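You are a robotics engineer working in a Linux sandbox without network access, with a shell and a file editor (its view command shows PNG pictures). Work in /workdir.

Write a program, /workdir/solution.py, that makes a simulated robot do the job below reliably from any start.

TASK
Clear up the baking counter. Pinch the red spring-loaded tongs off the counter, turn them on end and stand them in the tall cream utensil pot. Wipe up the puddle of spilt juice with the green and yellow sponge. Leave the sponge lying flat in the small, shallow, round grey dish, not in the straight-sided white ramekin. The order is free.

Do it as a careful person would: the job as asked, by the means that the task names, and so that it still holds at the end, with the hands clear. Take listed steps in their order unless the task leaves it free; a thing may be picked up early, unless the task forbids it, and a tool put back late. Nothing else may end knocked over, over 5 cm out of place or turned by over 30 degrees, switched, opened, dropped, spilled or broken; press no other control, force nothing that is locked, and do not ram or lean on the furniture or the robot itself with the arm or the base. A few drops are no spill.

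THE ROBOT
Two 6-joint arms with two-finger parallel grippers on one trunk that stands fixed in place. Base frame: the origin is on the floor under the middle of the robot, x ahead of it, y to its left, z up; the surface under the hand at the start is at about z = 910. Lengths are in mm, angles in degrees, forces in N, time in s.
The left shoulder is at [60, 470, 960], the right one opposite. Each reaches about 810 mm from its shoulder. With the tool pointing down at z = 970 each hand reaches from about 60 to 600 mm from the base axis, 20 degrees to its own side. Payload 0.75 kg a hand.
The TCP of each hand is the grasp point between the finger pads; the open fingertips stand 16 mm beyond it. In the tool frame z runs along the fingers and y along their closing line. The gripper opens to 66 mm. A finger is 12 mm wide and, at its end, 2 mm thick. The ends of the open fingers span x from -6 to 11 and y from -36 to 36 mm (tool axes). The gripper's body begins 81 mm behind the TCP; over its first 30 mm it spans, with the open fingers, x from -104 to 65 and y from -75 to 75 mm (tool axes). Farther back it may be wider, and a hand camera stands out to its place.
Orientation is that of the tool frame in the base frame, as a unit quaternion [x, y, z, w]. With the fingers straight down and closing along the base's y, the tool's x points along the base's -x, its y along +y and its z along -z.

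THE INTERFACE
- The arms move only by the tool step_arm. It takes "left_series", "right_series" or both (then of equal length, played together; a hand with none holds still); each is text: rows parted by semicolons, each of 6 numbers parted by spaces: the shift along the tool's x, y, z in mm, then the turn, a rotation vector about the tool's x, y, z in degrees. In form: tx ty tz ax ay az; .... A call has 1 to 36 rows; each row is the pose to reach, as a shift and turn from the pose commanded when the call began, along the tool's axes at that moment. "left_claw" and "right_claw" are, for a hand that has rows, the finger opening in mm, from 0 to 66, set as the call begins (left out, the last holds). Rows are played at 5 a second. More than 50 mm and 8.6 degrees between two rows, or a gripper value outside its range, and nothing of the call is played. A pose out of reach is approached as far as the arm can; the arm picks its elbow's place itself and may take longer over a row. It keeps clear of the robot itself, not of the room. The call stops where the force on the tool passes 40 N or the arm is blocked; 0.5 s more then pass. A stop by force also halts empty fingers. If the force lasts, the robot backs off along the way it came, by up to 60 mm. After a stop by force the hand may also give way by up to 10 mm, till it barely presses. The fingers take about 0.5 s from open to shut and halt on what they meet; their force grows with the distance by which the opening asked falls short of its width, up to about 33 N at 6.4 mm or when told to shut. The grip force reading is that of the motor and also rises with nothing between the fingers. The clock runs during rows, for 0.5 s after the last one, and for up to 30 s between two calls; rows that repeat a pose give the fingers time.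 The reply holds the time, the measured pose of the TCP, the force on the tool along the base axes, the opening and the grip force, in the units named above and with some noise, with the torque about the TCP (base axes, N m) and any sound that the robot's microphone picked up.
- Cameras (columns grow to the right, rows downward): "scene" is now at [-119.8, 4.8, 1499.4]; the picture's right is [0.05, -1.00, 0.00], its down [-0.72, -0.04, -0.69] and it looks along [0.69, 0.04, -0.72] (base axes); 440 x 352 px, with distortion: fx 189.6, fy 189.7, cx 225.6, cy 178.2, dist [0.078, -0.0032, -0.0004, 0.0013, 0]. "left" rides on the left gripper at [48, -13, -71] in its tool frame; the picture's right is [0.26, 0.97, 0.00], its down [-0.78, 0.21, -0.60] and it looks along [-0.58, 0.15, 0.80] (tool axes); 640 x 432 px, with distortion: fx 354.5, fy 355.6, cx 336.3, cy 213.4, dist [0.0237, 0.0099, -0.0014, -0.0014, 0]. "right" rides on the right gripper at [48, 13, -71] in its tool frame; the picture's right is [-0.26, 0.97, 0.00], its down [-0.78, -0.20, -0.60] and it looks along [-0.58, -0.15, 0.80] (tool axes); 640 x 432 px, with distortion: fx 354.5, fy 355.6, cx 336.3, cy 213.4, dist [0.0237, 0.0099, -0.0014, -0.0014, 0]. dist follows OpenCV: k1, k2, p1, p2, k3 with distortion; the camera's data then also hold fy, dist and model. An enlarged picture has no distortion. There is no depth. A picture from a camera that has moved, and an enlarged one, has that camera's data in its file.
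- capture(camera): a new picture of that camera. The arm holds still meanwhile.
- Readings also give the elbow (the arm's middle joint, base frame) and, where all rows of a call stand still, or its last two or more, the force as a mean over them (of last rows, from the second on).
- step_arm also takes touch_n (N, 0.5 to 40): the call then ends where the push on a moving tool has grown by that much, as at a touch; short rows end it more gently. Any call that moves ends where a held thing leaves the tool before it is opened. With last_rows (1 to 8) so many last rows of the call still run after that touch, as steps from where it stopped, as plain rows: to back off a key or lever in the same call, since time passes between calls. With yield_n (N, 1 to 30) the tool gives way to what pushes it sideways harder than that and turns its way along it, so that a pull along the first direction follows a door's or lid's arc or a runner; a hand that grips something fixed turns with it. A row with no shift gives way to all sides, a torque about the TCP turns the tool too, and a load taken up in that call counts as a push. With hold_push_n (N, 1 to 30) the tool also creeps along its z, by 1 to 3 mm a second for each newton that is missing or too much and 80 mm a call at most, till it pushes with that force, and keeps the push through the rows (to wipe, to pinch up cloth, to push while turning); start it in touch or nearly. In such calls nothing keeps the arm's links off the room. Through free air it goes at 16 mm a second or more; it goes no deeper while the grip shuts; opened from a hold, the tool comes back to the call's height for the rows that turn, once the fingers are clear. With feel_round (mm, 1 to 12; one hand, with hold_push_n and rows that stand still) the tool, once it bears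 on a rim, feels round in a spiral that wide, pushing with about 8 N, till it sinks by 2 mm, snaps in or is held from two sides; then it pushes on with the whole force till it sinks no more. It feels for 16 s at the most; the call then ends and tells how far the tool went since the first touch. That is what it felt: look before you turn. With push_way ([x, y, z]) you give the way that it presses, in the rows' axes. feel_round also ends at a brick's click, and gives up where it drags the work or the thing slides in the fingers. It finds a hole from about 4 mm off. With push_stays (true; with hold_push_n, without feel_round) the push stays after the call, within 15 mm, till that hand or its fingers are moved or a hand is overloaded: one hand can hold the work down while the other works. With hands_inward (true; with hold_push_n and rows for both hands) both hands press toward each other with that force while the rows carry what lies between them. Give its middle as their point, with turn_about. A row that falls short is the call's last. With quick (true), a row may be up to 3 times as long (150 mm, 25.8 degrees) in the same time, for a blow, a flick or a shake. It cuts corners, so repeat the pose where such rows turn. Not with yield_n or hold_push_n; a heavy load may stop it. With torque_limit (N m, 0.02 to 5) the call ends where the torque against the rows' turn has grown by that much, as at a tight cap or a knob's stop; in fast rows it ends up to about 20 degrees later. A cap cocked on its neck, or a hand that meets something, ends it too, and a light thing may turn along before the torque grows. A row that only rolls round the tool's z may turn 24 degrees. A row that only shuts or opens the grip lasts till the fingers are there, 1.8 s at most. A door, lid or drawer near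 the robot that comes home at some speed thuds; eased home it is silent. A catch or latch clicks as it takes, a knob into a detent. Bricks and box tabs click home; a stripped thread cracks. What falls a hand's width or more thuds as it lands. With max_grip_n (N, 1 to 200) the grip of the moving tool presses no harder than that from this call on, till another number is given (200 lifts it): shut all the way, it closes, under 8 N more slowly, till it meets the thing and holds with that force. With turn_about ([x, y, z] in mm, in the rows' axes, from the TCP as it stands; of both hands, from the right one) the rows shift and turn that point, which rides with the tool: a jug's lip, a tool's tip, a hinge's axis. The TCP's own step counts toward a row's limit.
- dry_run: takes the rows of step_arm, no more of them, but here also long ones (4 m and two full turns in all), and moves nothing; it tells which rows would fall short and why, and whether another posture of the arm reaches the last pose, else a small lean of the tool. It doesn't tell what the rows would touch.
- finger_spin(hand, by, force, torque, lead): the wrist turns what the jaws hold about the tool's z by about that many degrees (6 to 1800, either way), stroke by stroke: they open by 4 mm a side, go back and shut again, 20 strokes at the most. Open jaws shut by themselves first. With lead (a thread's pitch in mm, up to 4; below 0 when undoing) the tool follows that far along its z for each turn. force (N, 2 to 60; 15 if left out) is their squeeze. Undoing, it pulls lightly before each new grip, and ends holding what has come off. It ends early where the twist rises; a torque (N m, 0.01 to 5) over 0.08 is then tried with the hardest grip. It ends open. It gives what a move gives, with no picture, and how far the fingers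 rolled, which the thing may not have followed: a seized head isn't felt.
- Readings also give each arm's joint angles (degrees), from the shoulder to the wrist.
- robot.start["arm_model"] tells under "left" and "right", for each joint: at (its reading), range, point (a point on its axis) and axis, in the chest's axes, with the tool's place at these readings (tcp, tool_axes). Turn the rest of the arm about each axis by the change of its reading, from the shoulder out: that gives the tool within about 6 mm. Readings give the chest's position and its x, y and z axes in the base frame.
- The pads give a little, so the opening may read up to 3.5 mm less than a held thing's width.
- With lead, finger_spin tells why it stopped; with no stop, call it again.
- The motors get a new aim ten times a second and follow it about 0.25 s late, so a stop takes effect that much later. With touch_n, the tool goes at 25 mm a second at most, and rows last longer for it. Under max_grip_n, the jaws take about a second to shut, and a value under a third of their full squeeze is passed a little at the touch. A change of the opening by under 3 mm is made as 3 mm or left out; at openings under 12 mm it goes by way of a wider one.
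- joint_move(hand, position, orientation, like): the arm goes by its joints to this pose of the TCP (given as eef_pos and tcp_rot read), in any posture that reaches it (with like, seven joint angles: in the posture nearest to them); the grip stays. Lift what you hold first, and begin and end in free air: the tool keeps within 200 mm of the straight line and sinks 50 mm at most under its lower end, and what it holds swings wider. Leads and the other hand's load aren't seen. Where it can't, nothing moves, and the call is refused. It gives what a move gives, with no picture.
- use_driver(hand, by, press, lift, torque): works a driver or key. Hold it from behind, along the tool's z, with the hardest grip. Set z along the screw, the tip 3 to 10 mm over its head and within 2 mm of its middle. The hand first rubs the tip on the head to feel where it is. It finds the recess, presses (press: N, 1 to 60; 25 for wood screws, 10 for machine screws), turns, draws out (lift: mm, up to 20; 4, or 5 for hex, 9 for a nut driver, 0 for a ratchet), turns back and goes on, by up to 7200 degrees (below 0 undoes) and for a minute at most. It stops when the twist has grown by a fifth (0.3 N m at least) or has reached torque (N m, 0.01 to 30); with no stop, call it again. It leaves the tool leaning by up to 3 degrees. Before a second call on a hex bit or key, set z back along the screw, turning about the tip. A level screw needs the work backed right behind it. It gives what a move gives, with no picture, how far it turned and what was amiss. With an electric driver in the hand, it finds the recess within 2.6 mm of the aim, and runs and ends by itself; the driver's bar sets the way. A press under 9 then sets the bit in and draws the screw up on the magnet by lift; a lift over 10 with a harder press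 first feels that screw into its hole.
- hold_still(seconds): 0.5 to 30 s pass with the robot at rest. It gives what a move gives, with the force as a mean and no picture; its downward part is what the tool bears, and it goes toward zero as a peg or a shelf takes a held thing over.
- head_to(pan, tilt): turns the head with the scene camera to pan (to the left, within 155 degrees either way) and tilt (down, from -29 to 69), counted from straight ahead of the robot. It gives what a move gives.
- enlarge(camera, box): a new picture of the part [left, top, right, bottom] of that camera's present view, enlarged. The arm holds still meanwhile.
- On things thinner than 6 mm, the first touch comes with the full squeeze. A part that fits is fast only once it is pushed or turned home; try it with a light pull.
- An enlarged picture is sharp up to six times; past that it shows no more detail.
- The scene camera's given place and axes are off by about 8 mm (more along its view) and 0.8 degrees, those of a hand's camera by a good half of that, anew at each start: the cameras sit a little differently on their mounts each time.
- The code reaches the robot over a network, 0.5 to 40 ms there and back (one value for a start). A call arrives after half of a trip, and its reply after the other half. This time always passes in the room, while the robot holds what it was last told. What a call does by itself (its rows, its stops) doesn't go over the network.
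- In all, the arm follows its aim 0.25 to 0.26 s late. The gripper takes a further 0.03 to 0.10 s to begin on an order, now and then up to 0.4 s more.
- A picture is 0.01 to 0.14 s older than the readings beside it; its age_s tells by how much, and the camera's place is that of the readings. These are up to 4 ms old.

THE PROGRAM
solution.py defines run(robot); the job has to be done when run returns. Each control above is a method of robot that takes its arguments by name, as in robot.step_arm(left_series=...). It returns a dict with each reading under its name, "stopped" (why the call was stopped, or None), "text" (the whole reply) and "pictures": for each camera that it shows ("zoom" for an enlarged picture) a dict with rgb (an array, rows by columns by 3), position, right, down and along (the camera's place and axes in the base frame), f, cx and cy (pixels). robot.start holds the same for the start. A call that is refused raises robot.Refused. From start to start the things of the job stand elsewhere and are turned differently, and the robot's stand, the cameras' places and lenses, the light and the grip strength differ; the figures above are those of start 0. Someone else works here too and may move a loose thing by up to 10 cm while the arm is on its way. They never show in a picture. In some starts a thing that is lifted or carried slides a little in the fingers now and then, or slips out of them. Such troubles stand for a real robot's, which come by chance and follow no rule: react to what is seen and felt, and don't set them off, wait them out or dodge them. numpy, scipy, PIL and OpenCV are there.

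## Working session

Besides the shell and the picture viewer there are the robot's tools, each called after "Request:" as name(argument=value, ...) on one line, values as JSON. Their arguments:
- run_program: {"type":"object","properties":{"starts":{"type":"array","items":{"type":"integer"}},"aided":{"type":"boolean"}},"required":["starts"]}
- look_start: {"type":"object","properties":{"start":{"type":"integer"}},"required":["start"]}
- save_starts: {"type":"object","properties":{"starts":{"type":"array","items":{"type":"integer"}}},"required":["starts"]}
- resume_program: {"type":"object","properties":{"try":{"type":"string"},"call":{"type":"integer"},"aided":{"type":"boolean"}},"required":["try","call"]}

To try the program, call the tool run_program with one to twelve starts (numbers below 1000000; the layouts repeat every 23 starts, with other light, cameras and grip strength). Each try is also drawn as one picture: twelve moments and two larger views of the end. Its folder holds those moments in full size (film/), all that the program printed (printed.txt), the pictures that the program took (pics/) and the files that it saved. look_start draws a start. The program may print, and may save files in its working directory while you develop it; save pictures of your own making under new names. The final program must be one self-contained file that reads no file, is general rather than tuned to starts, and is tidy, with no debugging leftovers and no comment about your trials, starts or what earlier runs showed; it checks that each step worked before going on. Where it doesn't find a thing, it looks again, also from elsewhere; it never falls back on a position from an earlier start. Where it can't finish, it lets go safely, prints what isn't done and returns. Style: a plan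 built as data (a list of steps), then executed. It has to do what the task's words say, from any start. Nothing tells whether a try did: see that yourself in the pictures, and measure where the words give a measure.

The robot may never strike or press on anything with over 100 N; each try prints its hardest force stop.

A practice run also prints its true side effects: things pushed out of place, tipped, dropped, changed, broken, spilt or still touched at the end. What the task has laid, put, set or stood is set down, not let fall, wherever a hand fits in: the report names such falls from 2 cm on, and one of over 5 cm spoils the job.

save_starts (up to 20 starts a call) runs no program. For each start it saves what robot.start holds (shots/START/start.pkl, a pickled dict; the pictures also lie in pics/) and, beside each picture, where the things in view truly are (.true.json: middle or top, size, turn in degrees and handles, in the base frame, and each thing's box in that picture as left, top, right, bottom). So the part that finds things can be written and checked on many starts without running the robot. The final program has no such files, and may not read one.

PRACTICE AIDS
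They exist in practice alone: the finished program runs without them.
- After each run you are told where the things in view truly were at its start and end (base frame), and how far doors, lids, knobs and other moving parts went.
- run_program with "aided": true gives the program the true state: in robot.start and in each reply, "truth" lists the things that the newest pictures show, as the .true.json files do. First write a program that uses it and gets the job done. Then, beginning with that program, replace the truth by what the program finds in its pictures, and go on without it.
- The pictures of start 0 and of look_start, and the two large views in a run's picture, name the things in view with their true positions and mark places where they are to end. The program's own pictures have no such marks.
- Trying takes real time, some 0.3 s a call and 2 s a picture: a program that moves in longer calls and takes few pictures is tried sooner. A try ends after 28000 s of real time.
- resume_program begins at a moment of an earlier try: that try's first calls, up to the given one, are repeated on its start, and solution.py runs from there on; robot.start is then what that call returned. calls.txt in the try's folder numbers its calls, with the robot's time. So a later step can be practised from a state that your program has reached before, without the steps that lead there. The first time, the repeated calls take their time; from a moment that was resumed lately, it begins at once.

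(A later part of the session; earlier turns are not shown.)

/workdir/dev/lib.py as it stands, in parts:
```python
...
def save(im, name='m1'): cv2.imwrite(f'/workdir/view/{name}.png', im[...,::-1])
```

Request:
run_program(starts=[112,113,114,115,116,117,118,119,120,121,122,123], aided=false)

```text
start 112: the program ran to its end; ended at 135 s after 107 calls; force stops 0; side effects: none; picture: runs/053_start112/film.png
truly, at the start (base frame, mm): tongs middle [400.0, 292.0, 925.0], turned 131.0 degrees; utensil pot middle [344.0, 82.0, 975.0], turned 29.0 degrees; sponge middle [442.0, -87.0, 926.0]; soap dish middle [390.0, -310.0, 926.0], turned 152.0 degrees; egg steamer lid middle [426.0, -580.0, 1024.0], turned to -0.0 degrees (shut 0.0, open 95.0); egg steamer switch middle [327.0, -568.0, 937.0], turned to 0.0 degrees (shut 0.0, open 16.0); egg steamer middle [431.0, -580.0, 949.0], turned -90.0 degrees; orange half middle [575.0, -375.0, 931.0], turned -90.0 degrees; stand mixer beater middle [660.0, 500.0, 1041.0], turned to 0.0 degrees (shut 0.0, open 180.0); mixer bowl middle [660.0, 482.0, 1026.0], turned -90.0 degrees; juice glass middle [630.0, -510.0, 953.0], turned -90.0 degrees; flat plate middle [605.0, -340.0, 912.0], turned -90.0 degrees; orange half middle [595.0, -295.0, 931.0], turned -90.0 degrees; orange half middle [650.0, -350.0, 931.0], turned -90.0 degrees; stand mixer head middle [741.0, 500.0, 1196.0], turned to -0.0 degrees (shut 0.0, open 50.0)
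truly, at the end (base frame, mm): tongs middle [316.0, 110.0, 1048.0], turned -75.0 degrees; utensil pot middle [344.0, 82.0, 975.0], turned 29.0 degrees; sponge middle [396.0, -310.0, 958.0]; soap dish middle [390.0, -310.0, 926.0], turned 152.0 degrees; egg steamer lid middle [426.0, -580.0, 1024.0], turned to -0.0 degrees (shut 0.0, open 95.0); egg steamer switch middle [327.0, -568.0, 937.0], turned to 0.0 degrees (shut 0.0, open 16.0); egg steamer middle [431.0, -580.0, 949.0], turned -90.0 degrees; orange half middle [575.0, -375.0, 931.0], turned -90.0 degrees; orange half middle [595.0, -295.0, 931.0], turned -90.0 degrees; stand mixer beater middle [660.0, 500.0, 1041.0], turned to 0.0 degrees (shut 0.0, open 180.0); mixer bowl middle [660.0, 482.0, 1026.0], turned -90.0 degrees; kitchen scale tare button middle [544.0, 165.0, 929.0], slid to -0.0 (shut 0.0, open 2.0); flat plate middle [605.0, -340.0, 912.0], turned -90.0 degrees; juice glass middle [630.0, -510.0, 953.0], turned -90.0 degrees; utensil drawer middle [457.0, 320.0, 755.0], slid to 0.0 (shut 0.0, open 359.0); orange half middle [650.0, -350.0, 931.0], turned -90.0 degrees
truly, parts that move: egg steamer lid turns from 0 (shut) to 95 (open) degrees: -0 at the start, -0 to -0 on the way, -0 at the end; egg steamer switch turns from 0 (shut) to 16 (open) degrees: 0 at the start, 0 to 0 on the way, 0 at the end; stand mixer beater turns from 0 (shut) to 180 (open) degrees: 0 at the start, 0 to 0 on the way, 0 at the end; stand mixer head turns from 0 (shut) to 50 (open) degrees: -0 at the start, -0 to -0 on the way, -0 at the end; scone ring drawer slides from 0 (shut) to 359 (open) mm: 0 at the start, 0 to 0 on the way, 0 at the end; kitchen scale tare button slides from 0 (shut) to 2 (open) mm: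 -0 at the start, -0 to -0 on the way, -0 at the end; utensil drawer slides from 0 (shut) to 359 (open) mm: 0 at the start, 0 to 0 on the way, 0 at the end
The counter is cleared.

start 113: the program ran to its end; ended at 130 s after 102 calls; force stops 0; side effects: none; picture: runs/053_start113/film.png
truly, at the start (base frame, mm): tongs middle [411.0, 394.0, 925.0], turned -167.0 degrees; utensil pot middle [354.0, 129.0, 975.0], turned -115.0 degrees; sponge middle [493.0, -81.0, 926.0]; soap dish middle [505.0, -316.0, 926.0], turned -166.0 degrees; egg steamer lid middle [476.0, -580.0, 1024.0], turned to -0.0 degrees (shut 0.0, open 95.0); egg steamer switch middle [377.0, -568.0, 937.0], turned to 0.0 degrees (shut 0.0, open 16.0); egg steamer middle [481.0, -580.0, 949.0], turned -90.0 degrees; orange half middle [625.0, -375.0, 931.0], turned -90.0 degrees; stand mixer beater middle [710.0, 500.0, 1041.0], turned to 0.0 degrees (shut 0.0, open 180.0); mixer bowl middle [710.0, 482.0, 1026.0], turned -90.0 degrees; juice glass middle [680.0, -510.0, 953.0], turned -90.0 degrees; orange half middle [645.0, -295.0, 931.0], turned -90.0 degrees; flat plate middle [655.0, -340.0, 912.0], turned -90.0 degrees
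truly, at the end (base frame, mm): tongs middle [334.0, 125.0, 1049.0], turned 160.0 degrees; utensil pot middle [354.0, 129.0, 975.0], turned -115.0 degrees; sponge middle [500.0, -310.0, 958.0]; soap dish middle [505.0, -316.0, 926.0], turned -166.0 degrees; egg steamer switch middle [377.0, -568.0, 937.0], turned to 0.0 degrees (shut 0.0, open 16.0); egg steamer lid middle [476.0, -580.0, 1024.0], turned to -0.0 degrees (shut 0.0, open 95.0); egg steamer middle [481.0, -580.0, 949.0], turned -90.0 degrees; orange half middle [625.0, -375.0, 931.0], turned -90.0 degrees; kitchen scale tare button middle [594.0, 165.0, 929.0], slid to -0.0 (shut 0.0, open 2.0); orange half middle [645.0, -295.0, 931.0], turned -90.0 degrees
truly, parts that move: egg steamer lid turns from 0 (shut) to 95 (open) degrees: -0 at the start, -0 to -0 on the way, -0 at the end; egg steamer switch turns from 0 (shut) to 16 (open) degrees: 0 at the start, 0 to 0 on the way, 0 at the end; stand mixer beater turns from 0 (shut) to 180 (open) degrees: 0 at the start, 0 to 0 on the way, 0 at the end; scone ring drawer slides from 0 (shut) to 359 (open) mm: 0 at the start, 0 to 0 on the way, 0 at the end; kitchen scale tare button slides from 0 (shut) to 2 (open) mm: -0 at the start, -0 to -0 on the way, -0 at the end; tea towel drawer slides from 0 (shut) to 359 (open) mm: 0 at the start, 0 to 0 on the way, 0 at the end; utensil drawer slides from 0 (shut) to 359 (open) mm: 0 at the start, 0 to 0 on the way, 0 at the end; stand mixer head turns from 0 (shut) to 50 (open) degrees: -0 at the start, -0 to -0 on the way, -0 at the end
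The counter is cleared.

start 114: the program ran to its end; ended at 133 s after 105 calls; force stops 0; side effects: none; picture: runs/053_start114/film.png
truly, at the start (base frame, mm): tongs middle [410.0, 307.0, 925.0], turned 62.0 degrees; utensil pot middle [424.0, 71.0, 975.0], turned 175.0 degrees; sponge middle [450.0, -70.0, 926.0]; soap dish middle [448.0, -320.0, 926.0], turned -166.0 degrees; egg steamer lid middle [426.0, -580.0, 1024.0], turned to -0.0 degrees (shut 0.0, open 95.0); egg steamer switch middle [327.0, -568.0, 937.0], turned to 0.0 degrees (shut 0.0, open 16.0); egg steamer middle [431.0, -580.0, 949.0], turned -90.0 degrees; orange half middle [575.0, -375.0, 931.0], turned -90.0 degrees; stand mixer beater middle [660.0, 500.0, 1041.0], turned to 0.0 degrees (shut 0.0, open 180.0); mixer bowl middle [660.0, 482.0, 1026.0], turned -90.0 degrees; juice glass middle [630.0, -510.0, 953.0], turned -90.0 degrees; flat plate middle [605.0, -340.0, 912.0], turned -90.0 degrees; orange half middle [595.0, -295.0, 931.0], turned -90.0 degrees; orange half middle [650.0, -350.0, 931.0], turned -90.0 degrees; stand mixer head middle [741.0, 500.0, 1196.0], turned to -0.0 degrees (shut 0.0, open 50.0)
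truly, at the end (base frame, mm): tongs middle [410.0, 64.0, 1049.0], turned 24.0 degrees; utensil pot middle [424.0, 70.0, 975.0], turned 174.0 degrees; sponge middle [451.0, -322.0, 958.0]; soap dish middle [450.0, -321.0, 926.0], turned -164.0 degrees; egg steamer switch middle [327.0, -568.0, 937.0], turned to 0.0 degrees (shut 0.0, open 16.0); egg steamer lid middle [426.0, -580.0, 1024.0], turned to -0.0 degrees (shut 0.0, open 95.0); egg steamer middle [431.0, -580.0, 949.0], turned -90.0 degrees; orange half middle [575.0, -375.0, 931.0], turned -90.0 degrees; orange half middle [595.0, -295.0, 931.0], turned -90.0 degrees; kitchen scale tare button middle [544.0, 165.0, 929.0], slid to -0.0 (shut 0.0, open 2.0); stand mixer beater middle [660.0, 500.0, 1041.0], turned to 0.0 degrees (shut 0.0, open 180.0); flat plate middle [605.0, -340.0, 912.0], turned -90.0 degrees; mixer bowl middle [660.0, 482.0, 1026.0], turned -90.0 degrees; juice glass middle [630.0, -510.0, 953.0], turned -90.0 degrees; utensil drawer middle [457.0, 320.0, 755.0], slid to 0.0 (shut 0.0, open 359.0); egg middle [568.0, -162.0, 934.0], turned -176.0 degrees
truly, parts that move: egg steamer lid turns from 0 (shut) to 95 (open) degrees: -0 at the start, -0 to -0 on the way, -0 at the end; egg steamer switch turns from 0 (shut) to 16 (open) degrees: 0 at the start, 0 to 0 on the way, 0 at the end; stand mixer beater turns from 0 (shut) to 180 (open) degrees: 0 at the start, 0 to 0 on the way, 0 at the end; stand mixer head turns from 0 (shut) to 50 (open) degrees: -0 at the start, -0 to -0 on the way, -0 at the end; scone ring drawer slides from 0 (shut) to 359 (open) mm: 0 at the start, 0 to 0 on the way, 0 at the end; kitchen scale tare button slides from 0 (shut) to 2 (open) mm: -0 at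 the start, -0 to -0 on the way, -0 at the end; utensil drawer slides from 0 (shut) to 359 (open) mm: 0 at the start, 0 to 0 on the way, 0 at the end
The counter is cleared.

start 115: the program ran to its end; ended at 126 s after 101 calls; force stops 0; side effects: none; picture: runs/053_start115/film.png
truly, at the start (base frame, mm): tongs middle [341.0, 340.0, 925.0], turned 94.0 degrees; utensil pot middle [405.0, 77.0, 975.0], turned 98.0 degrees; sponge middle [500.0, -120.0, 926.0]; soap dish middle [331.0, -250.0, 926.0], turned -28.0 degrees; egg steamer lid middle [476.0, -630.0, 1024.0], turned to -0.0 degrees (shut 0.0, open 95.0); egg steamer switch middle [377.0, -618.0, 937.0], turned to 0.0 degrees (shut 0.0, open 16.0); egg steamer middle [481.0, -630.0, 949.0], turned -90.0 degrees; orange half middle [625.0, -425.0, 931.0], turned -90.0 degrees; stand mixer beater middle [710.0, 450.0, 1041.0], turned to 0.0 degrees (shut 0.0, open 180.0); mixer bowl middle [710.0, 432.0, 1026.0], turned -90.0 degrees; orange half middle [645.0, -345.0, 931.0], turned -90.0 degrees; flat plate middle [655.0, -390.0, 912.0], turned -90.0 degrees; juice glass middle [680.0, -560.0, 953.0], turned -90.0 degrees
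truly, at the end (base frame, mm): tongs middle [386.0, 74.0, 1049.0], turned -56.0 degrees; utensil pot middle [405.0, 77.0, 975.0], turned 98.0 degrees; sponge middle [332.0, -250.0, 958.0]; soap dish middle [331.0, -250.0, 926.0], turned -27.0 degrees; egg steamer switch middle [377.0, -618.0, 937.0], turned to 0.0 degrees (shut 0.0, open 16.0); egg steamer lid middle [476.0, -630.0, 1024.0], turned to -0.0 degrees (shut 0.0, open 95.0); egg steamer middle [481.0, -630.0, 949.0], turned -90.0 degrees; orange half middle [625.0, -425.0, 931.0], turned -90.0 degrees; orange half middle [645.0, -345.0, 931.0], turned -90.0 degrees; egg middle [618.0, -212.0, 934.0], turned -176.0 degrees; flat plate middle [655.0, -390.0, 912.0], turned -90.0 degrees; stand mixer beater middle [710.0, 450.0, 1041.0], turned to 0.0 degrees (shut 0.0, open 180.0)
truly, parts that move: egg steamer lid turns from 0 (shut) to 95 (open) degrees: -0 at the start, -0 to -0 on the way, -0 at the end; egg steamer switch turns from 0 (shut) to 16 (open) degrees: 0 at the start, 0 to 0 on the way, 0 at the end; stand mixer beater turns from 0 (shut) to 180 (open) degrees: 0 at the start, 0 to 0 on the way, 0 at the end; scone ring drawer slides from 0 (shut) to 359 (open) mm: 0 at the start, 0 to 0 on the way, 0 at the end; kitchen scale tare button slides from 0 (shut) to 2 (open) mm: -0 at the start, -0 to -0 on the way, -0 at the end; tea towel drawer slides from 0 (shut) to 359 (open) mm: 0 at the start, 0 to 0 on the way, 0 at the end; utensil drawer slides from 0 (shut) to 359 (open) mm: 0 at the start, 0 to 0 on the way, 0 at the end
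The counter is cleared.

start 116: the program ran to its end; ended at 134 s after 107 calls; force stops 0; side effects: none; picture: runs/053_start116/film.png
truly, at the start (base frame, mm): tongs middle [293.0, 231.0, 925.0], turned -125.0 degrees; utensil pot middle [421.0, 14.0, 975.0], turned 68.0 degrees; sponge middle [450.0, -120.0, 926.0]; soap dish middle [450.0, -262.0, 926.0], turned -106.0 degrees; egg steamer lid middle [426.0, -630.0, 1024.0], turned to -0.0 degrees (shut 0.0, open 95.0); egg steamer switch middle [327.0, -618.0, 937.0], turned to 0.0 degrees (shut 0.0, open 16.0); egg steamer middle [431.0, -630.0, 949.0], turned -90.0 degrees; orange half middle [575.0, -425.0, 931.0], turned -90.0 degrees; stand mixer beater middle [660.0, 450.0, 1041.0], turned to 0.0 degrees (shut 0.0, open 180.0); mixer bowl middle [660.0, 432.0, 1026.0], turned -90.0 degrees; orange half middle [595.0, -345.0, 931.0], turned -90.0 degrees; flat plate middle [605.0, -390.0, 912.0], turned -90.0 degrees; juice glass middle [630.0, -560.0, 953.0], turned -90.0 degrees; orange half middle [650.0, -400.0, 931.0], turned -90.0 degrees; egg middle [568.0, -212.0, 934.0], turned -176.0 degrees; stand mixer head middle [741.0, 450.0, 1196.0], turned to -0.0 degrees (shut 0.0, open 50.0)
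truly, at the end (base frame, mm): tongs middle [404.0, 15.0, 1049.0], turned -129.0 degrees; utensil pot middle [421.0, 14.0, 975.0], turned 68.0 degrees; sponge middle [456.0, -174.0, 958.0]; soap dish middle [455.0, -175.0, 926.0], turned -104.0 degrees; egg steamer lid middle [426.0, -630.0, 1024.0], turned to -0.0 degrees (shut 0.0, open 95.0); egg steamer switch middle [327.0, -618.0, 937.0], turned to 0.0 degrees (shut 0.0, open 16.0); egg steamer middle [431.0, -630.0, 949.0], turned -90.0 degrees; orange half middle [575.0, -425.0, 931.0], turned -90.0 degrees; orange half middle [595.0, -345.0, 931.0], turned -90.0 degrees; stand mixer beater middle [660.0, 450.0, 1041.0], turned to 0.0 degrees (shut 0.0, open 180.0); mixer bowl middle [660.0, 432.0, 1026.0], turned -90.0 degrees; flat plate middle [605.0, -390.0, 912.0], turned -90.0 degrees; egg middle [568.0, -212.0, 934.0], turned -176.0 degrees; orange half middle [650.0, -400.0, 931.0], turned -90.0 degrees; egg middle [567.0, -155.0, 934.0], turned 147.0 degrees; juice glass middle [630.0, -560.0, 953.0], turned -90.0 degrees
truly, parts that move: egg steamer lid turns from 0 (shut) to 95 (open) degrees: -0 at the start, -0 to -0 on the way, -0 at the end; egg steamer switch turns from 0 (shut) to 16 (open) degrees: 0 at the start, 0 to 0 on the way, 0 at the end; stand mixer beater turns from 0 (shut) to 180 (open) degrees: 0 at the start, 0 to 0 on the way, 0 at the end; stand mixer head turns from 0 (shut) to 50 (open) degrees: -0 at the start, -0 to -0 on the way, -0 at the end; kitchen scale tare button slides from 0 (shut) to 2 (open) mm: -0 at the start, -0 to -0 on the way, -0 at the end; scone ring drawer slides from 0 (shut) to 359 (open) mm: 0 at the start, 0 to 0 on the way, 0 at the end;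 utensil drawer slides from 0 (shut) to 359 (open) mm: 0 at the start, 0 to 0 on the way, 0 at the end
The counter is cleared.

start 117: the program ran to its end; ended at 140 s after 103 calls; force stops 0; side effects: none; picture: runs/053_start117/film.png
truly, at the start (base frame, mm): tongs middle [431.0, 282.0, 925.0], turned 107.0 degrees; utensil pot middle [388.0, 14.0, 975.0], turned -157.0 degrees; sponge middle [542.0, -131.0, 926.0]; soap dish middle [417.0, -312.0, 926.0], turned 137.0 degrees; egg steamer lid middle [526.0, -630.0, 1024.0], turned to -0.0 degrees (shut 0.0, open 95.0); egg steamer middle [531.0, -630.0, 949.0], turned -90.0 degrees; orange half middle [675.0, -425.0, 931.0], turned -90.0 degrees
truly, at the end (base frame, mm): tongs middle [375.0, 12.0, 1049.0], turned 180.0 degrees; utensil pot middle [388.0, 14.0, 975.0], turned -157.0 degrees; sponge middle [415.0, -310.0, 958.0]; soap dish middle [417.0, -312.0, 926.0], turned 137.0 degrees; egg steamer lid middle [526.0, -630.0, 1024.0], turned to -0.0 degrees (shut 0.0, open 95.0); egg steamer middle [531.0, -630.0, 949.0], turned -90.0 degrees
truly, parts that move: egg steamer lid turns from 0 (shut) to 95 (open) degrees: -0 at the start, -0 to -0 on the way, -0 at the end; egg steamer switch turns from 0 (shut) to 16 (open) degrees: 0 at the start, 0 to 0 on the way, 0 at the end; scone ring drawer slides from 0 (shut) to 359 (open) mm: 0 at the start, 0 to 0 on the way, 0 at the end; kitchen scale tare button slides from 0 (shut) to 2 (open) mm: -0 at the start, -0 to -0 on the way, -0 at the end; tea towel drawer slides from 0 (shut) to 359 (open) mm: 0 at the start, 0 to 0 on the way, 0 at the end; utensil drawer slides from 0 (shut) to 359 (open) mm: 0 at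 the start, 0 to 0 on the way, 0 at the end; stand mixer beater turns from 0 (shut) to 180 (open) degrees: 0 at the start, 0 to 0 on the way, 0 at the end
The counter is cleared.

start 118: the program ran to its end; ended at 133 s after 105 calls; force stops 0; side effects: none; picture: runs/053_start118/film.png
truly, at the start (base frame, mm): tongs middle [420.0, 325.0, 925.0], turned -116.0 degrees; utensil pot middle [394.0, 48.0, 975.0], turned 10.0 degrees; sponge middle [496.0, -161.0, 926.0]; soap dish middle [379.0, -270.0, 926.0], turned -79.0 degrees; egg steamer lid middle [476.0, -580.0, 1024.0], turned to -0.0 degrees (shut 0.0, open 95.0); egg steamer switch middle [377.0, -568.0, 937.0], turned to 0.0 degrees (shut 0.0, open 16.0); egg steamer middle [481.0, -580.0, 949.0], turned -90.0 degrees; orange half middle [625.0, -375.0, 931.0], turned -90.0 degrees; stand mixer beater middle [710.0, 500.0, 1041.0], turned to 0.0 degrees (shut 0.0, open 180.0); mixer bowl middle [710.0, 482.0, 1026.0], turned -90.0 degrees; juice glass middle [680.0, -510.0, 953.0], turned -90.0 degrees
truly, at the end (base frame, mm): tongs middle [374.0, 52.0, 1049.0], turned 117.0 degrees; utensil pot middle [394.0, 48.0, 975.0], turned 10.0 degrees; sponge middle [381.0, -271.0, 958.0]; soap dish middle [379.0, -270.0, 926.0], turned -79.0 degrees; egg steamer switch middle [377.0, -568.0, 937.0], turned to 0.0 degrees (shut 0.0, open 16.0); egg steamer lid middle [476.0, -580.0, 1024.0], turned to -0.0 degrees (shut 0.0, open 95.0); egg steamer middle [481.0, -580.0, 949.0], turned -90.0 degrees; orange half middle [625.0, -375.0, 931.0], turned -90.0 degrees
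truly, parts that move: egg steamer lid turns from 0 (shut) to 95 (open) degrees: -0 at the start, -0 to -0 on the way, -0 at the end; egg steamer switch turns from 0 (shut) to 16 (open) degrees: 0 at the start, 0 to 0 on the way, 0 at the end; stand mixer beater turns from 0 (shut) to 180 (open) degrees: 0 at the start, 0 to 0 on the way, 0 at the end; scone ring drawer slides from 0 (shut) to 359 (open) mm: 0 at the start, 0 to 0 on the way, 0 at the end; tea towel drawer slides from 0 (shut) to 359 (open) mm: 0 at the start, 0 to 0 on the way, 0 at the end; kitchen scale tare button slides from 0 (shut) to 2 (open) mm: -0 at the start, -0 to -0 on the way, -0 at the end; utensil drawer slides from 0 (shut) to 359 (open) mm: 0 at the start, 0 to 0 on the way, 0 at the end; stand mixer head turns from 0 (shut) to 50 (open) degrees: -0 at the start, -0 to -0 on the way, -0 at the end
The counter is cleared.

start 119: the program ran to its end; ended at 132 s after 100 calls; force stops 0; side effects: none; picture: runs/053_start119/film.png
truly, at the start (base frame, mm): tongs middle [373.0, 159.0, 925.0], turned -160.0 degrees; utensil pot middle [361.0, -32.0, 975.0], turned -164.0 degrees; sponge middle [500.0, -170.0, 926.0]; soap dish middle [367.0, -333.0, 926.0], turned -122.0 degrees; egg steamer lid middle [476.0, -680.0, 1024.0], turned to -0.0 degrees (shut 0.0, open 95.0); egg steamer switch middle [377.0, -668.0, 937.0], turned to 0.0 degrees (shut 0.0, open 16.0); egg steamer middle [481.0, -680.0, 949.0], turned -90.0 degrees; orange half middle [625.0, -475.0, 931.0], turned -90.0 degrees; orange half middle [645.0, -395.0, 931.0], turned -90.0 degrees; stand mixer beater middle [710.0, 400.0, 1041.0], turned to 0.0 degrees (shut 0.0, open 180.0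); flat plate middle [655.0, -440.0, 912.0], turned -90.0 degrees; mixer bowl middle [710.0, 382.0, 1026.0], turned -90.0 degrees; egg middle [618.0, -262.0, 934.0], turned -176.0 degrees
truly, at the end (base frame, mm): tongs middle [346.0, 5.0, 1050.0], turned -101.0 degrees; utensil pot middle [361.0, -32.0, 975.0], turned -164.0 degrees; sponge middle [371.0, -331.0, 958.0]; soap dish middle [367.0, -333.0, 926.0], turned -122.0 degrees; egg steamer switch middle [377.0, -668.0, 937.0], turned to 0.0 degrees (shut 0.0, open 16.0); egg steamer lid middle [476.0, -680.0, 1024.0], turned to -0.0 degrees (shut 0.0, open 95.0); egg steamer middle [481.0, -680.0, 949.0], turned -90.0 degrees; orange half middle [625.0, -475.0, 931.0], turned -90.0 degrees; egg middle [618.0, -262.0, 934.0], turned -176.0 degrees; orange half middle [645.0, -395.0, 931.0], turned -90.0 degrees
truly, parts that move: egg steamer lid turns from 0 (shut) to 95 (open) degrees: -0 at the start, -0 to -0 on the way, -0 at the end; egg steamer switch turns from 0 (shut) to 16 (open) degrees: 0 at the start, 0 to 0 on the way, 0 at the end; stand mixer beater turns from 0 (shut) to 180 (open) degrees: 0 at the start, 0 to 0 on the way, 0 at the end; scone ring drawer slides from 0 (shut) to 359 (open) mm: 0 at the start, 0 to 0 on the way, 0 at the end; kitchen scale tare button slides from 0 (shut) to 2 (open) mm: -0 at the start, -0 to -0 on the way, -0 at the end; tea towel drawer slides from 0 (shut) to 359 (open) mm: 0 at the start, 0 to 0 on the way, 0 at the end; utensil drawer slides from 0 (shut) to 359 (open) mm: 0 at the start, 0 to 0 on the way, 0 at the end
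The counter is cleared.

start 120: the program ran to its end; ended at 129 s after 101 calls; force stops 0; side effects: none; picture: runs/053_start120/film.png
truly, at the start (base frame, mm): tongs middle [359.0, 255.0, 925.0], turned 115.0 degrees; utensil pot middle [479.0, 12.0, 975.0], turned 175.0 degrees; sponge middle [484.0, -141.0, 926.0]; soap dish middle [337.0, -281.0, 926.0], turned 160.0 degrees; egg steamer lid middle [476.0, -630.0, 1024.0], turned to -0.0 degrees (shut 0.0, open 95.0); egg steamer switch middle [377.0, -618.0, 937.0], turned to 0.0 degrees (shut 0.0, open 16.0); egg steamer middle [481.0, -630.0, 949.0], turned -90.0 degrees; orange half middle [625.0, -425.0, 931.0], turned -90.0 degrees; stand mixer beater middle [710.0, 450.0, 1041.0], turned to 0.0 degrees (shut 0.0, open 180.0); mixer bowl middle [710.0, 432.0, 1026.0], turned -90.0 degrees; orange half middle [645.0, -345.0, 931.0], turned -90.0 degrees; flat plate middle [655.0, -390.0, 912.0], turned -90.0 degrees; juice glass middle [680.0, -560.0, 953.0], turned -90.0 degrees
truly, at the end (base frame, mm): tongs middle [452.0, 42.0, 1048.0], turned -78.0 degrees; utensil pot middle [479.0, 12.0, 975.0], turned 175.0 degrees; sponge middle [339.0, -281.0, 958.0]; soap dish middle [337.0, -281.0, 926.0], turned 159.0 degrees; egg steamer switch middle [377.0, -618.0, 937.0], turned to 0.0 degrees (shut 0.0, open 16.0); egg steamer lid middle [476.0, -630.0, 1024.0], turned to -0.0 degrees (shut 0.0, open 95.0); egg steamer middle [481.0, -630.0, 949.0], turned -90.0 degrees; orange half middle [625.0, -425.0, 931.0], turned -90.0 degrees; orange half middle [645.0, -345.0, 931.0], turned -90.0 degrees
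truly, parts that move: egg steamer lid turns from 0 (shut) to 95 (open) degrees: -0 at the start, -0 to -0 on the way, -0 at the end; egg steamer switch turns from 0 (shut) to 16 (open) degrees: 0 at the start, 0 to 0 on the way, 0 at the end; stand mixer beater turns from 0 (shut) to 180 (open) degrees: 0 at the start, 0 to 0 on the way, 0 at the end; scone ring drawer slides from 0 (shut) to 359 (open) mm: 0 at the start, 0 to 0 on the way, 0 at the end; kitchen scale tare button slides from 0 (shut) to 2 (open) mm: -0 at the start, -0 to -0 on the way, -0 at the end; tea towel drawer slides from 0 (shut) to 359 (open) mm: 0 at the start, 0 to 0 on the way, 0 at the end; utensil drawer slides from 0 (shut) to 359 (open) mm: 0 at the start, 0 to 0 on the way, 0 at the end
The counter is cleared.

start 121: the program ran to its end; ended at 134 s after 103 calls; force stops 0; side effects: none; picture: runs/053_start121/film.png
truly, at the start (base frame, mm): tongs middle [380.0, 90.0, 925.0], turned -163.0 degrees; utensil pot middle [450.0, -50.0, 975.0], turned -90.0 degrees; sponge middle [499.0, -182.0, 926.0]; soap dish middle [411.0, -359.0, 926.0], turned 132.0 degrees; egg steamer lid middle [476.0, -680.0, 1024.0], turned to -0.0 degrees (shut 0.0, open 95.0); egg steamer switch middle [377.0, -668.0, 937.0], turned to 0.0 degrees (shut 0.0, open 16.0); egg steamer middle [481.0, -680.0, 949.0], turned -90.0 degrees; orange half middle [625.0, -475.0, 931.0], turned -90.0 degrees; orange half middle [645.0, -395.0, 931.0], turned -90.0 degrees; stand mixer beater middle [710.0, 400.0, 1041.0], turned to 0.0 degrees (shut 0.0, open 180.0); flat plate middle [655.0, -440.0, 912.0], turned -90.0 degrees; mixer bowl middle [710.0, 382.0, 1026.0], turned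 -90.0 degrees; egg middle [618.0, -262.0, 934.0], turned -176.0 degrees
truly, at the end (base frame, mm): tongs middle [436.0, -15.0, 1048.0], turned -88.0 degrees; utensil pot middle [450.0, -50.0, 975.0], turned -90.0 degrees; sponge middle [417.0, -352.0, 958.0]; soap dish middle [411.0, -359.0, 926.0], turned 132.0 degrees; egg steamer switch middle [377.0, -668.0, 937.0], turned to 0.0 degrees (shut 0.0, open 16.0); egg steamer lid middle [476.0, -680.0, 1024.0], turned to -0.0 degrees (shut 0.0, open 95.0); egg steamer middle [481.0, -680.0, 949.0], turned -90.0 degrees; orange half middle [625.0, -475.0, 931.0], turned -90.0 degrees; egg middle [618.0, -262.0, 934.0], turned -176.0 degrees; orange half middle [645.0, -395.0, 931.0], turned -90.0 degrees; stand mixer beater middle [710.0, 400.0, 1041.0], turned to 0.0 degrees (shut 0.0, open 180.0); flat plate middle [655.0, -440.0, 912.0], turned -90.0 degrees; egg middle [617.0, -205.0, 934.0], turned 147.0 degrees; mixer bowl middle [710.0, 382.0, 1026.0], turned -90.0 degrees; egg dish middle [635.0, -231.0, 921.0], turned -90.0 degrees
truly, parts that move: egg steamer lid turns from 0 (shut) to 95 (open) degrees: -0 at the start, -0 to -0 on the way, -0 at the end; egg steamer switch turns from 0 (shut) to 16 (open) degrees: 0 at the start, 0 to 0 on the way, 0 at the end; stand mixer beater turns from 0 (shut) to 180 (open) degrees: 0 at the start, 0 to 0 on the way, 0 at the end; scone ring drawer slides from 0 (shut) to 359 (open) mm: 0 at the start, 0 to 0 on the way, 0 at the end; kitchen scale tare button slides from 0 (shut) to 2 (open) mm: -0 at the start, -0 to -0 on the way, -0 at the end; tea towel drawer slides from 0 (shut) to 359 (open) mm: 0 at the start, 0 to 0 on the way, 0 at the end; utensil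 drawer slides from 0 (shut) to 359 (open) mm: 0 at the start, 0 to 0 on the way, 0 at the end
The counter is cleared.

start 122: the program ran to its end; ended at 130 s after 99 calls; force stops 0; side effects: none; picture: runs/053_start122/film.png
truly, at the start (base frame, mm): tongs middle [330.0, 307.0, 925.0], turned -90.0 degrees; utensil pot middle [420.0, 45.0, 975.0], turned -104.0 degrees; sponge middle [437.0, -125.0, 926.0]; soap dish middle [372.0, -375.0, 926.0], turned 160.0 degrees; egg steamer lid middle [426.0, -630.0, 1024.0], turned to -0.0 degrees (shut 0.0, open 95.0); egg steamer switch middle [327.0, -618.0, 937.0], turned to 0.0 degrees (shut 0.0, open 16.0); egg steamer middle [431.0, -630.0, 949.0], turned -90.0 degrees; orange half middle [575.0, -425.0, 931.0], turned -90.0 degrees; stand mixer beater middle [660.0, 450.0, 1041.0], turned to 0.0 degrees (shut 0.0, open 180.0); mixer bowl middle [660.0, 432.0, 1026.0], turned -90.0 degrees; orange half middle [595.0, -345.0, 931.0], turned -90.0 degrees; flat plate middle [605.0, -390.0, 912.0], turned -90.0 degrees; juice glass middle [630.0, -560.0, 953.0], turned -90.0 degrees; orange half middle [650.0, -400.0, 931.0], turned -90.0 degrees; egg middle [568.0, -212.0, 934.0], turned -176.0 degrees; stand mixer head middle [741.0, 450.0, 1196.0], turned to -0.0 degrees (shut 0.0, open 50.0)
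truly, at the end (base frame, mm): tongs middle [404.0, 46.0, 1049.0], turned 109.0 degrees; utensil pot middle [420.0, 45.0, 975.0], turned -104.0 degrees; sponge middle [374.0, -376.0, 958.0]; soap dish middle [372.0, -375.0, 926.0], turned 160.0 degrees; egg steamer lid middle [426.0, -630.0, 1024.0], turned to -0.0 degrees (shut 0.0, open 95.0); egg steamer switch middle [327.0, -618.0, 937.0], turned to 0.0 degrees (shut 0.0, open 16.0); egg steamer middle [431.0, -630.0, 949.0], turned -90.0 degrees; orange half middle [575.0, -425.0, 931.0], turned -90.0 degrees; orange half middle [595.0, -345.0, 931.0], turned -90.0 degrees; stand mixer beater middle [660.0, 450.0, 1041.0], turned to 0.0 degrees (shut 0.0, open 180.0); mixer bowl middle [660.0, 432.0, 1026.0], turned -90.0 degrees; flat plate middle [605.0, -390.0, 912.0], turned -90.0 degrees; egg middle [568.0, -212.0, 934.0], turned -176.0 degrees; orange half middle [650.0, -400.0, 931.0], turned -90.0 degrees; egg middle [567.0, -155.0, 934.0], turned 147.0 degrees; juice glass middle [630.0, -560.0, 953.0], turned -90.0 degrees
truly, parts that move: egg steamer lid turns from 0 (shut) to 95 (open) degrees: -0 at the start, -0 to -0 on the way, -0 at the end; egg steamer switch turns from 0 (shut) to 16 (open) degrees: 0 at the start, 0 to 0 on the way, 0 at the end; stand mixer beater turns from 0 (shut) to 180 (open) degrees: 0 at the start, 0 to 0 on the way, 0 at the end; stand mixer head turns from 0 (shut) to 50 (open) degrees: -0 at the start, -0 to -0 on the way, -0 at the end; scone ring drawer slides from 0 (shut) to 359 (open) mm: 0 at the start, 0 to 0 on the way, 0 at the end; utensil drawer slides from 0 (shut) to 359 (open) mm: 0 at the start, 0 to 0 on the way, 0 at the end
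The counter is cleared.

start 123: the program ran to its end; ended at 136 s after 103 calls; force stops 0; side effects: none; picture: runs/053_start123/film.png
truly, at the start (base frame, mm): tongs middle [402.0, 304.0, 925.0], turned -178.0 degrees; utensil pot middle [460.0, 80.0, 975.0], turned 99.0 degrees; sponge middle [507.0, -166.0, 926.0]; soap dish middle [452.0, -285.0, 926.0], turned -92.0 degrees; egg steamer lid middle [476.0, -630.0, 1024.0], turned to -0.0 degrees (shut 0.0, open 95.0); egg steamer switch middle [377.0, -618.0, 937.0], turned to 0.0 degrees (shut 0.0, open 16.0); egg steamer middle [481.0, -630.0, 949.0], turned -90.0 degrees; orange half middle [625.0, -425.0, 931.0], turned -90.0 degrees; stand mixer beater middle [710.0, 450.0, 1041.0], turned to 0.0 degrees (shut 0.0, open 180.0); mixer bowl middle [710.0, 432.0, 1026.0], turned -90.0 degrees; orange half middle [645.0, -345.0, 931.0], turned -90.0 degrees; flat plate middle [655.0, -390.0, 912.0], turned -90.0 degrees; juice glass middle [680.0, -560.0, 953.0], turned -90.0 degrees
truly, at the end (base frame, mm): tongs middle [440.0, 78.0, 1049.0], turned -108.0 degrees; utensil pot middle [460.0, 80.0, 975.0], turned 99.0 degrees; sponge middle [457.0, -287.0, 958.0]; soap dish middle [452.0, -285.0, 926.0], turned -92.0 degrees; egg steamer switch middle [377.0, -618.0, 937.0], turned to 0.0 degrees (shut 0.0, open 16.0); egg steamer lid middle [476.0, -630.0, 1024.0], turned to -0.0 degrees (shut 0.0, open 95.0); egg steamer middle [481.0, -630.0, 949.0], turned -90.0 degrees; orange half middle [625.0, -425.0, 931.0], turned -90.0 degrees; orange half middle [645.0, -345.0, 931.0], turned -90.0 degrees; stand mixer beater middle [710.0, 450.0, 1041.0], turned to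 0.0 degrees (shut 0.0, open 180.0); mixer bowl middle [710.0, 432.0, 1026.0], turned -90.0 degrees; flat plate middle [655.0, -390.0, 912.0], turned -90.0 degrees; egg middle [618.0, -212.0, 934.0], turned -176.0 degrees
truly, parts that move: egg steamer lid turns from 0 (shut) to 95 (open) degrees: -0 at the start, -0 to -0 on the way, -0 at the end; egg steamer switch turns from 0 (shut) to 16 (open) degrees: 0 at the start, 0 to 0 on the way, 0 at the end; stand mixer beater turns from 0 (shut) to 180 (open) degrees: 0 at the start, 0 to 0 on the way, 0 at the end; scone ring drawer slides from 0 (shut) to 359 (open) mm: 0 at the start, 0 to 0 on the way, 0 at the end; tea towel drawer slides from 0 (shut) to 359 (open) mm: 0 at the start, 0 to 0 on the way, 0 at the end; utensil drawer slides from 0 (shut) to 359 (open) mm: 0 at the start, 0 to 0 on the way, 0 at the end; stand mixer head turns from 0 (shut) to 50 (open) degrees: -0 at the start, -0 to -0 on the way, -0 at the end
The counter is cleared.
```

```bash
cd /workdir && ls runs/053_start112 runs/053_start112/film && for s in $(seq 112 123); do echo "$s: $(cat runs/053_start$s/printed.txt | tr '\n' '|')"; done; cp solution.py dev/solution_053.py; grep -c 'note(' solution.py; python3 -c "
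from PIL import Image
import glob
for f in sorted(glob.glob('runs/053_start112/film/*')): print(f, Image.open(f).size)
print(Image.open('runs/053_start112/film.png').size)"
```

```text
runs/053_start112:
calls.txt
film
film.png
pics
printed.txt
solution.py

runs/053_start112/film:
00_0s.png
01_8s.png
02_19s.png
03_31s.png
04_42s.png
05_53s.png
06_60s.png
07_77s.png
08_90s.png
09_106s.png
10_120s.png
11_135s.png
112: The counter is cleared.|
113: The counter is cleared.|
114: The counter is cleared.|
115: The counter is cleared.|
116: The counter is cleared.|
117: The counter is cleared.|
118: The counter is cleared.|
119: The counter is cleared.|
120: The counter is cleared.|
121: The counter is cleared.|
122: The counter is cleared.|
123: The counter is cleared.|
0
runs/053_start112/film/00_0s.png (640, 400)
runs/053_start112/film/01_8s.png (640, 400)
runs/053_start112/film/02_19s.png (640, 400)
runs/053_start112/film/03_31s.png (640, 400)
runs/053_start112/film/04_42s.png (640, 400)
runs/053_start112/film/05_53s.png (640, 400)
runs/053_start112/film/06_60s.png (640, 400)
runs/053_start112/film/07_77s.png (640, 400)
runs/053_start112/film/08_90s.png (640, 400)
runs/053_start112/film/09_106s.png (640, 400)
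runs/053_start112/film/10_120s.png (640, 400)
runs/053_start112/film/11_135s.png (640, 400)
(1280, 1000)
```

View /workdir/runs/053_start116/film.png

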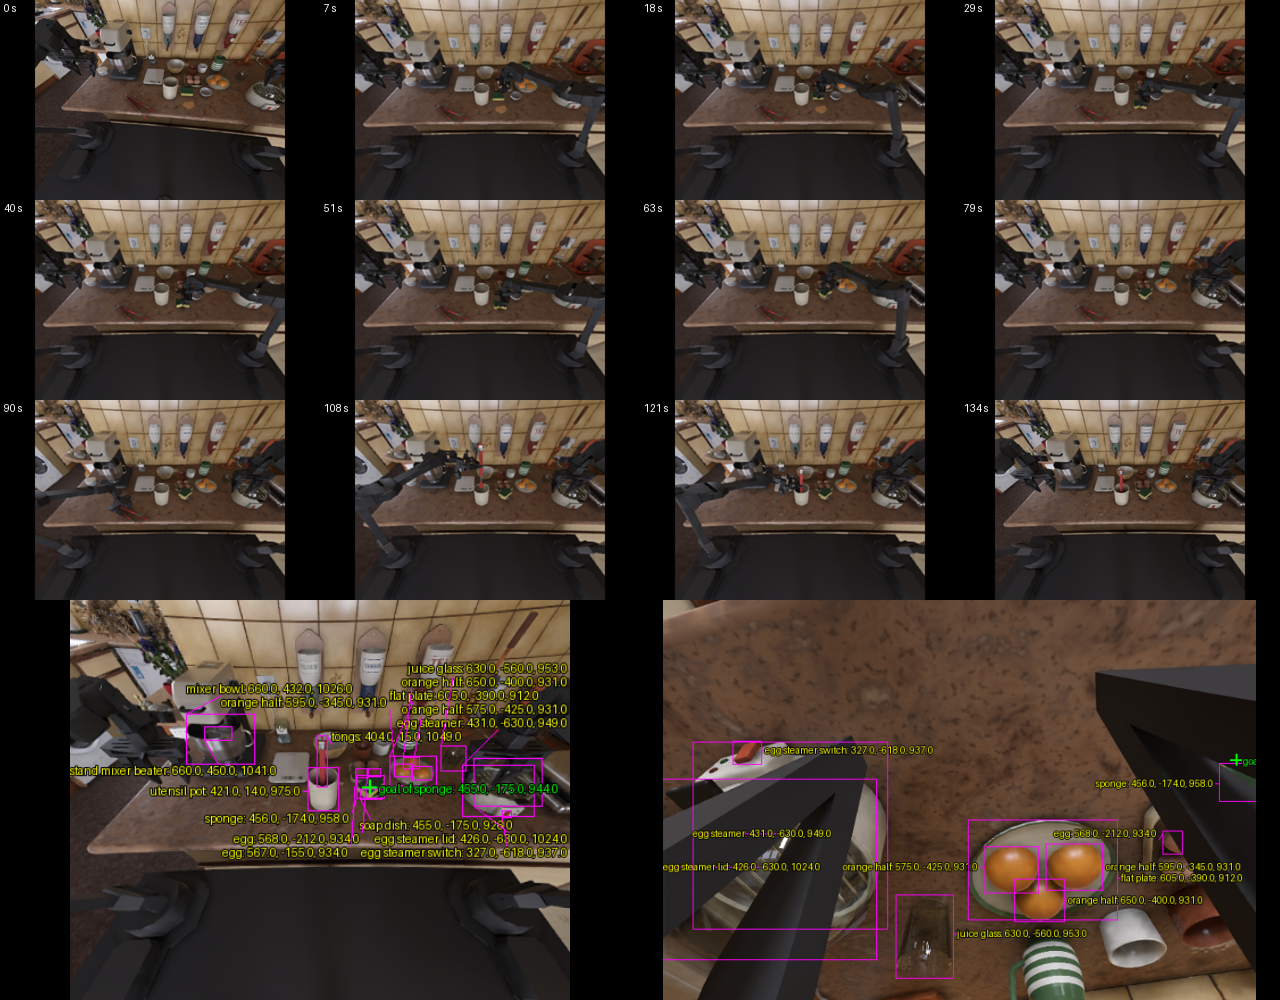

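```bash
cd /workdir && ls runs/053_start116/pics | tr '\n' ' ' | cut -c1-2500; echo; python3 - <<'E'
from PIL import Image, ImageDraw
import glob
fs=sorted(glob.glob('runs/053_start116/film/*'))[:8]
W,H=400,300
m=Image.new('RGB',(4*W,2*H))
for i,f in enumerate(fs):
    im=Image.open(f).convert('RGB').crop((290,125,450,245)).resize((W,H),Image.LANCZOS)
    ImageDraw.Draw(im).text((4,4),f.split('/')[-1],fill=(255,255,0))
    m.paste(im,((i%4)*W,(i//4)*H))
m.save('/tmp/m116.png')
W,H=440,240
m=Image.new('RGB',(4*W,6*H))
for k,s in enumerate(range(112,124)):
    fs=sorted(glob.glob(f'runs/053_start{s}/film/*'))
    for j,f in enumerate((fs[0],fs[-1])):
        im=Image.open(f).convert('RGB').crop((220,125,440,245)).resize((W,H),Image.LANCZOS)
        ImageDraw.Draw(im).text((4,4),f"{s} {f.split('/')[-1]}",fill=(255,255,0))
        m.paste(im,(((k%2)*2+j)*W,(k//2)*H))
m.save('/tmp/m053.png')
E
```

```text
000_left.json 000_left.png 000_right.json 000_right.png 000_scene.json 000_scene.png 002_scene.json 002_scene.png 003_zoom.json 003_zoom.png 004_zoom.json 004_zoom.png 005_zoom.json 005_zoom.png 006_zoom.json 006_zoom.png 007_zoom.json 007_zoom.png 010_right.json 010_right.png 012_right.json 012_right.png 022_zoom.json 022_zoom.png 023_zoom.json 023_zoom.png 039_zoom.json 039_zoom.png 040_zoom.json 040_zoom.png 041_zoom.json 041_zoom.png 057_zoom.json 057_zoom.png 058_zoom.json 058_zoom.png 061_zoom.json 061_zoom.png 063_zoom.json 063_zoom.png 065_zoom.json 065_zoom.png 076_right.json 076_right.png 079_zoom.json 079_zoom.png 080_zoom.json 080_zoom.png 081_zoom.json 081_zoom.png 082_zoom.json 082_zoom.png 083_zoom.json 083_zoom.png 086_left.json 086_left.png 088_left.json 088_left.png 096_zoom.json 096_zoom.png 113_zoom.json 113_zoom.png 122_zoom.json 122_zoom.png 124_zoom.json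 124_zoom.png 125_zoom.json 125_zoom.png 126_zoom.json 126_zoom.png 127_zoom.json 127_zoom.png 
```

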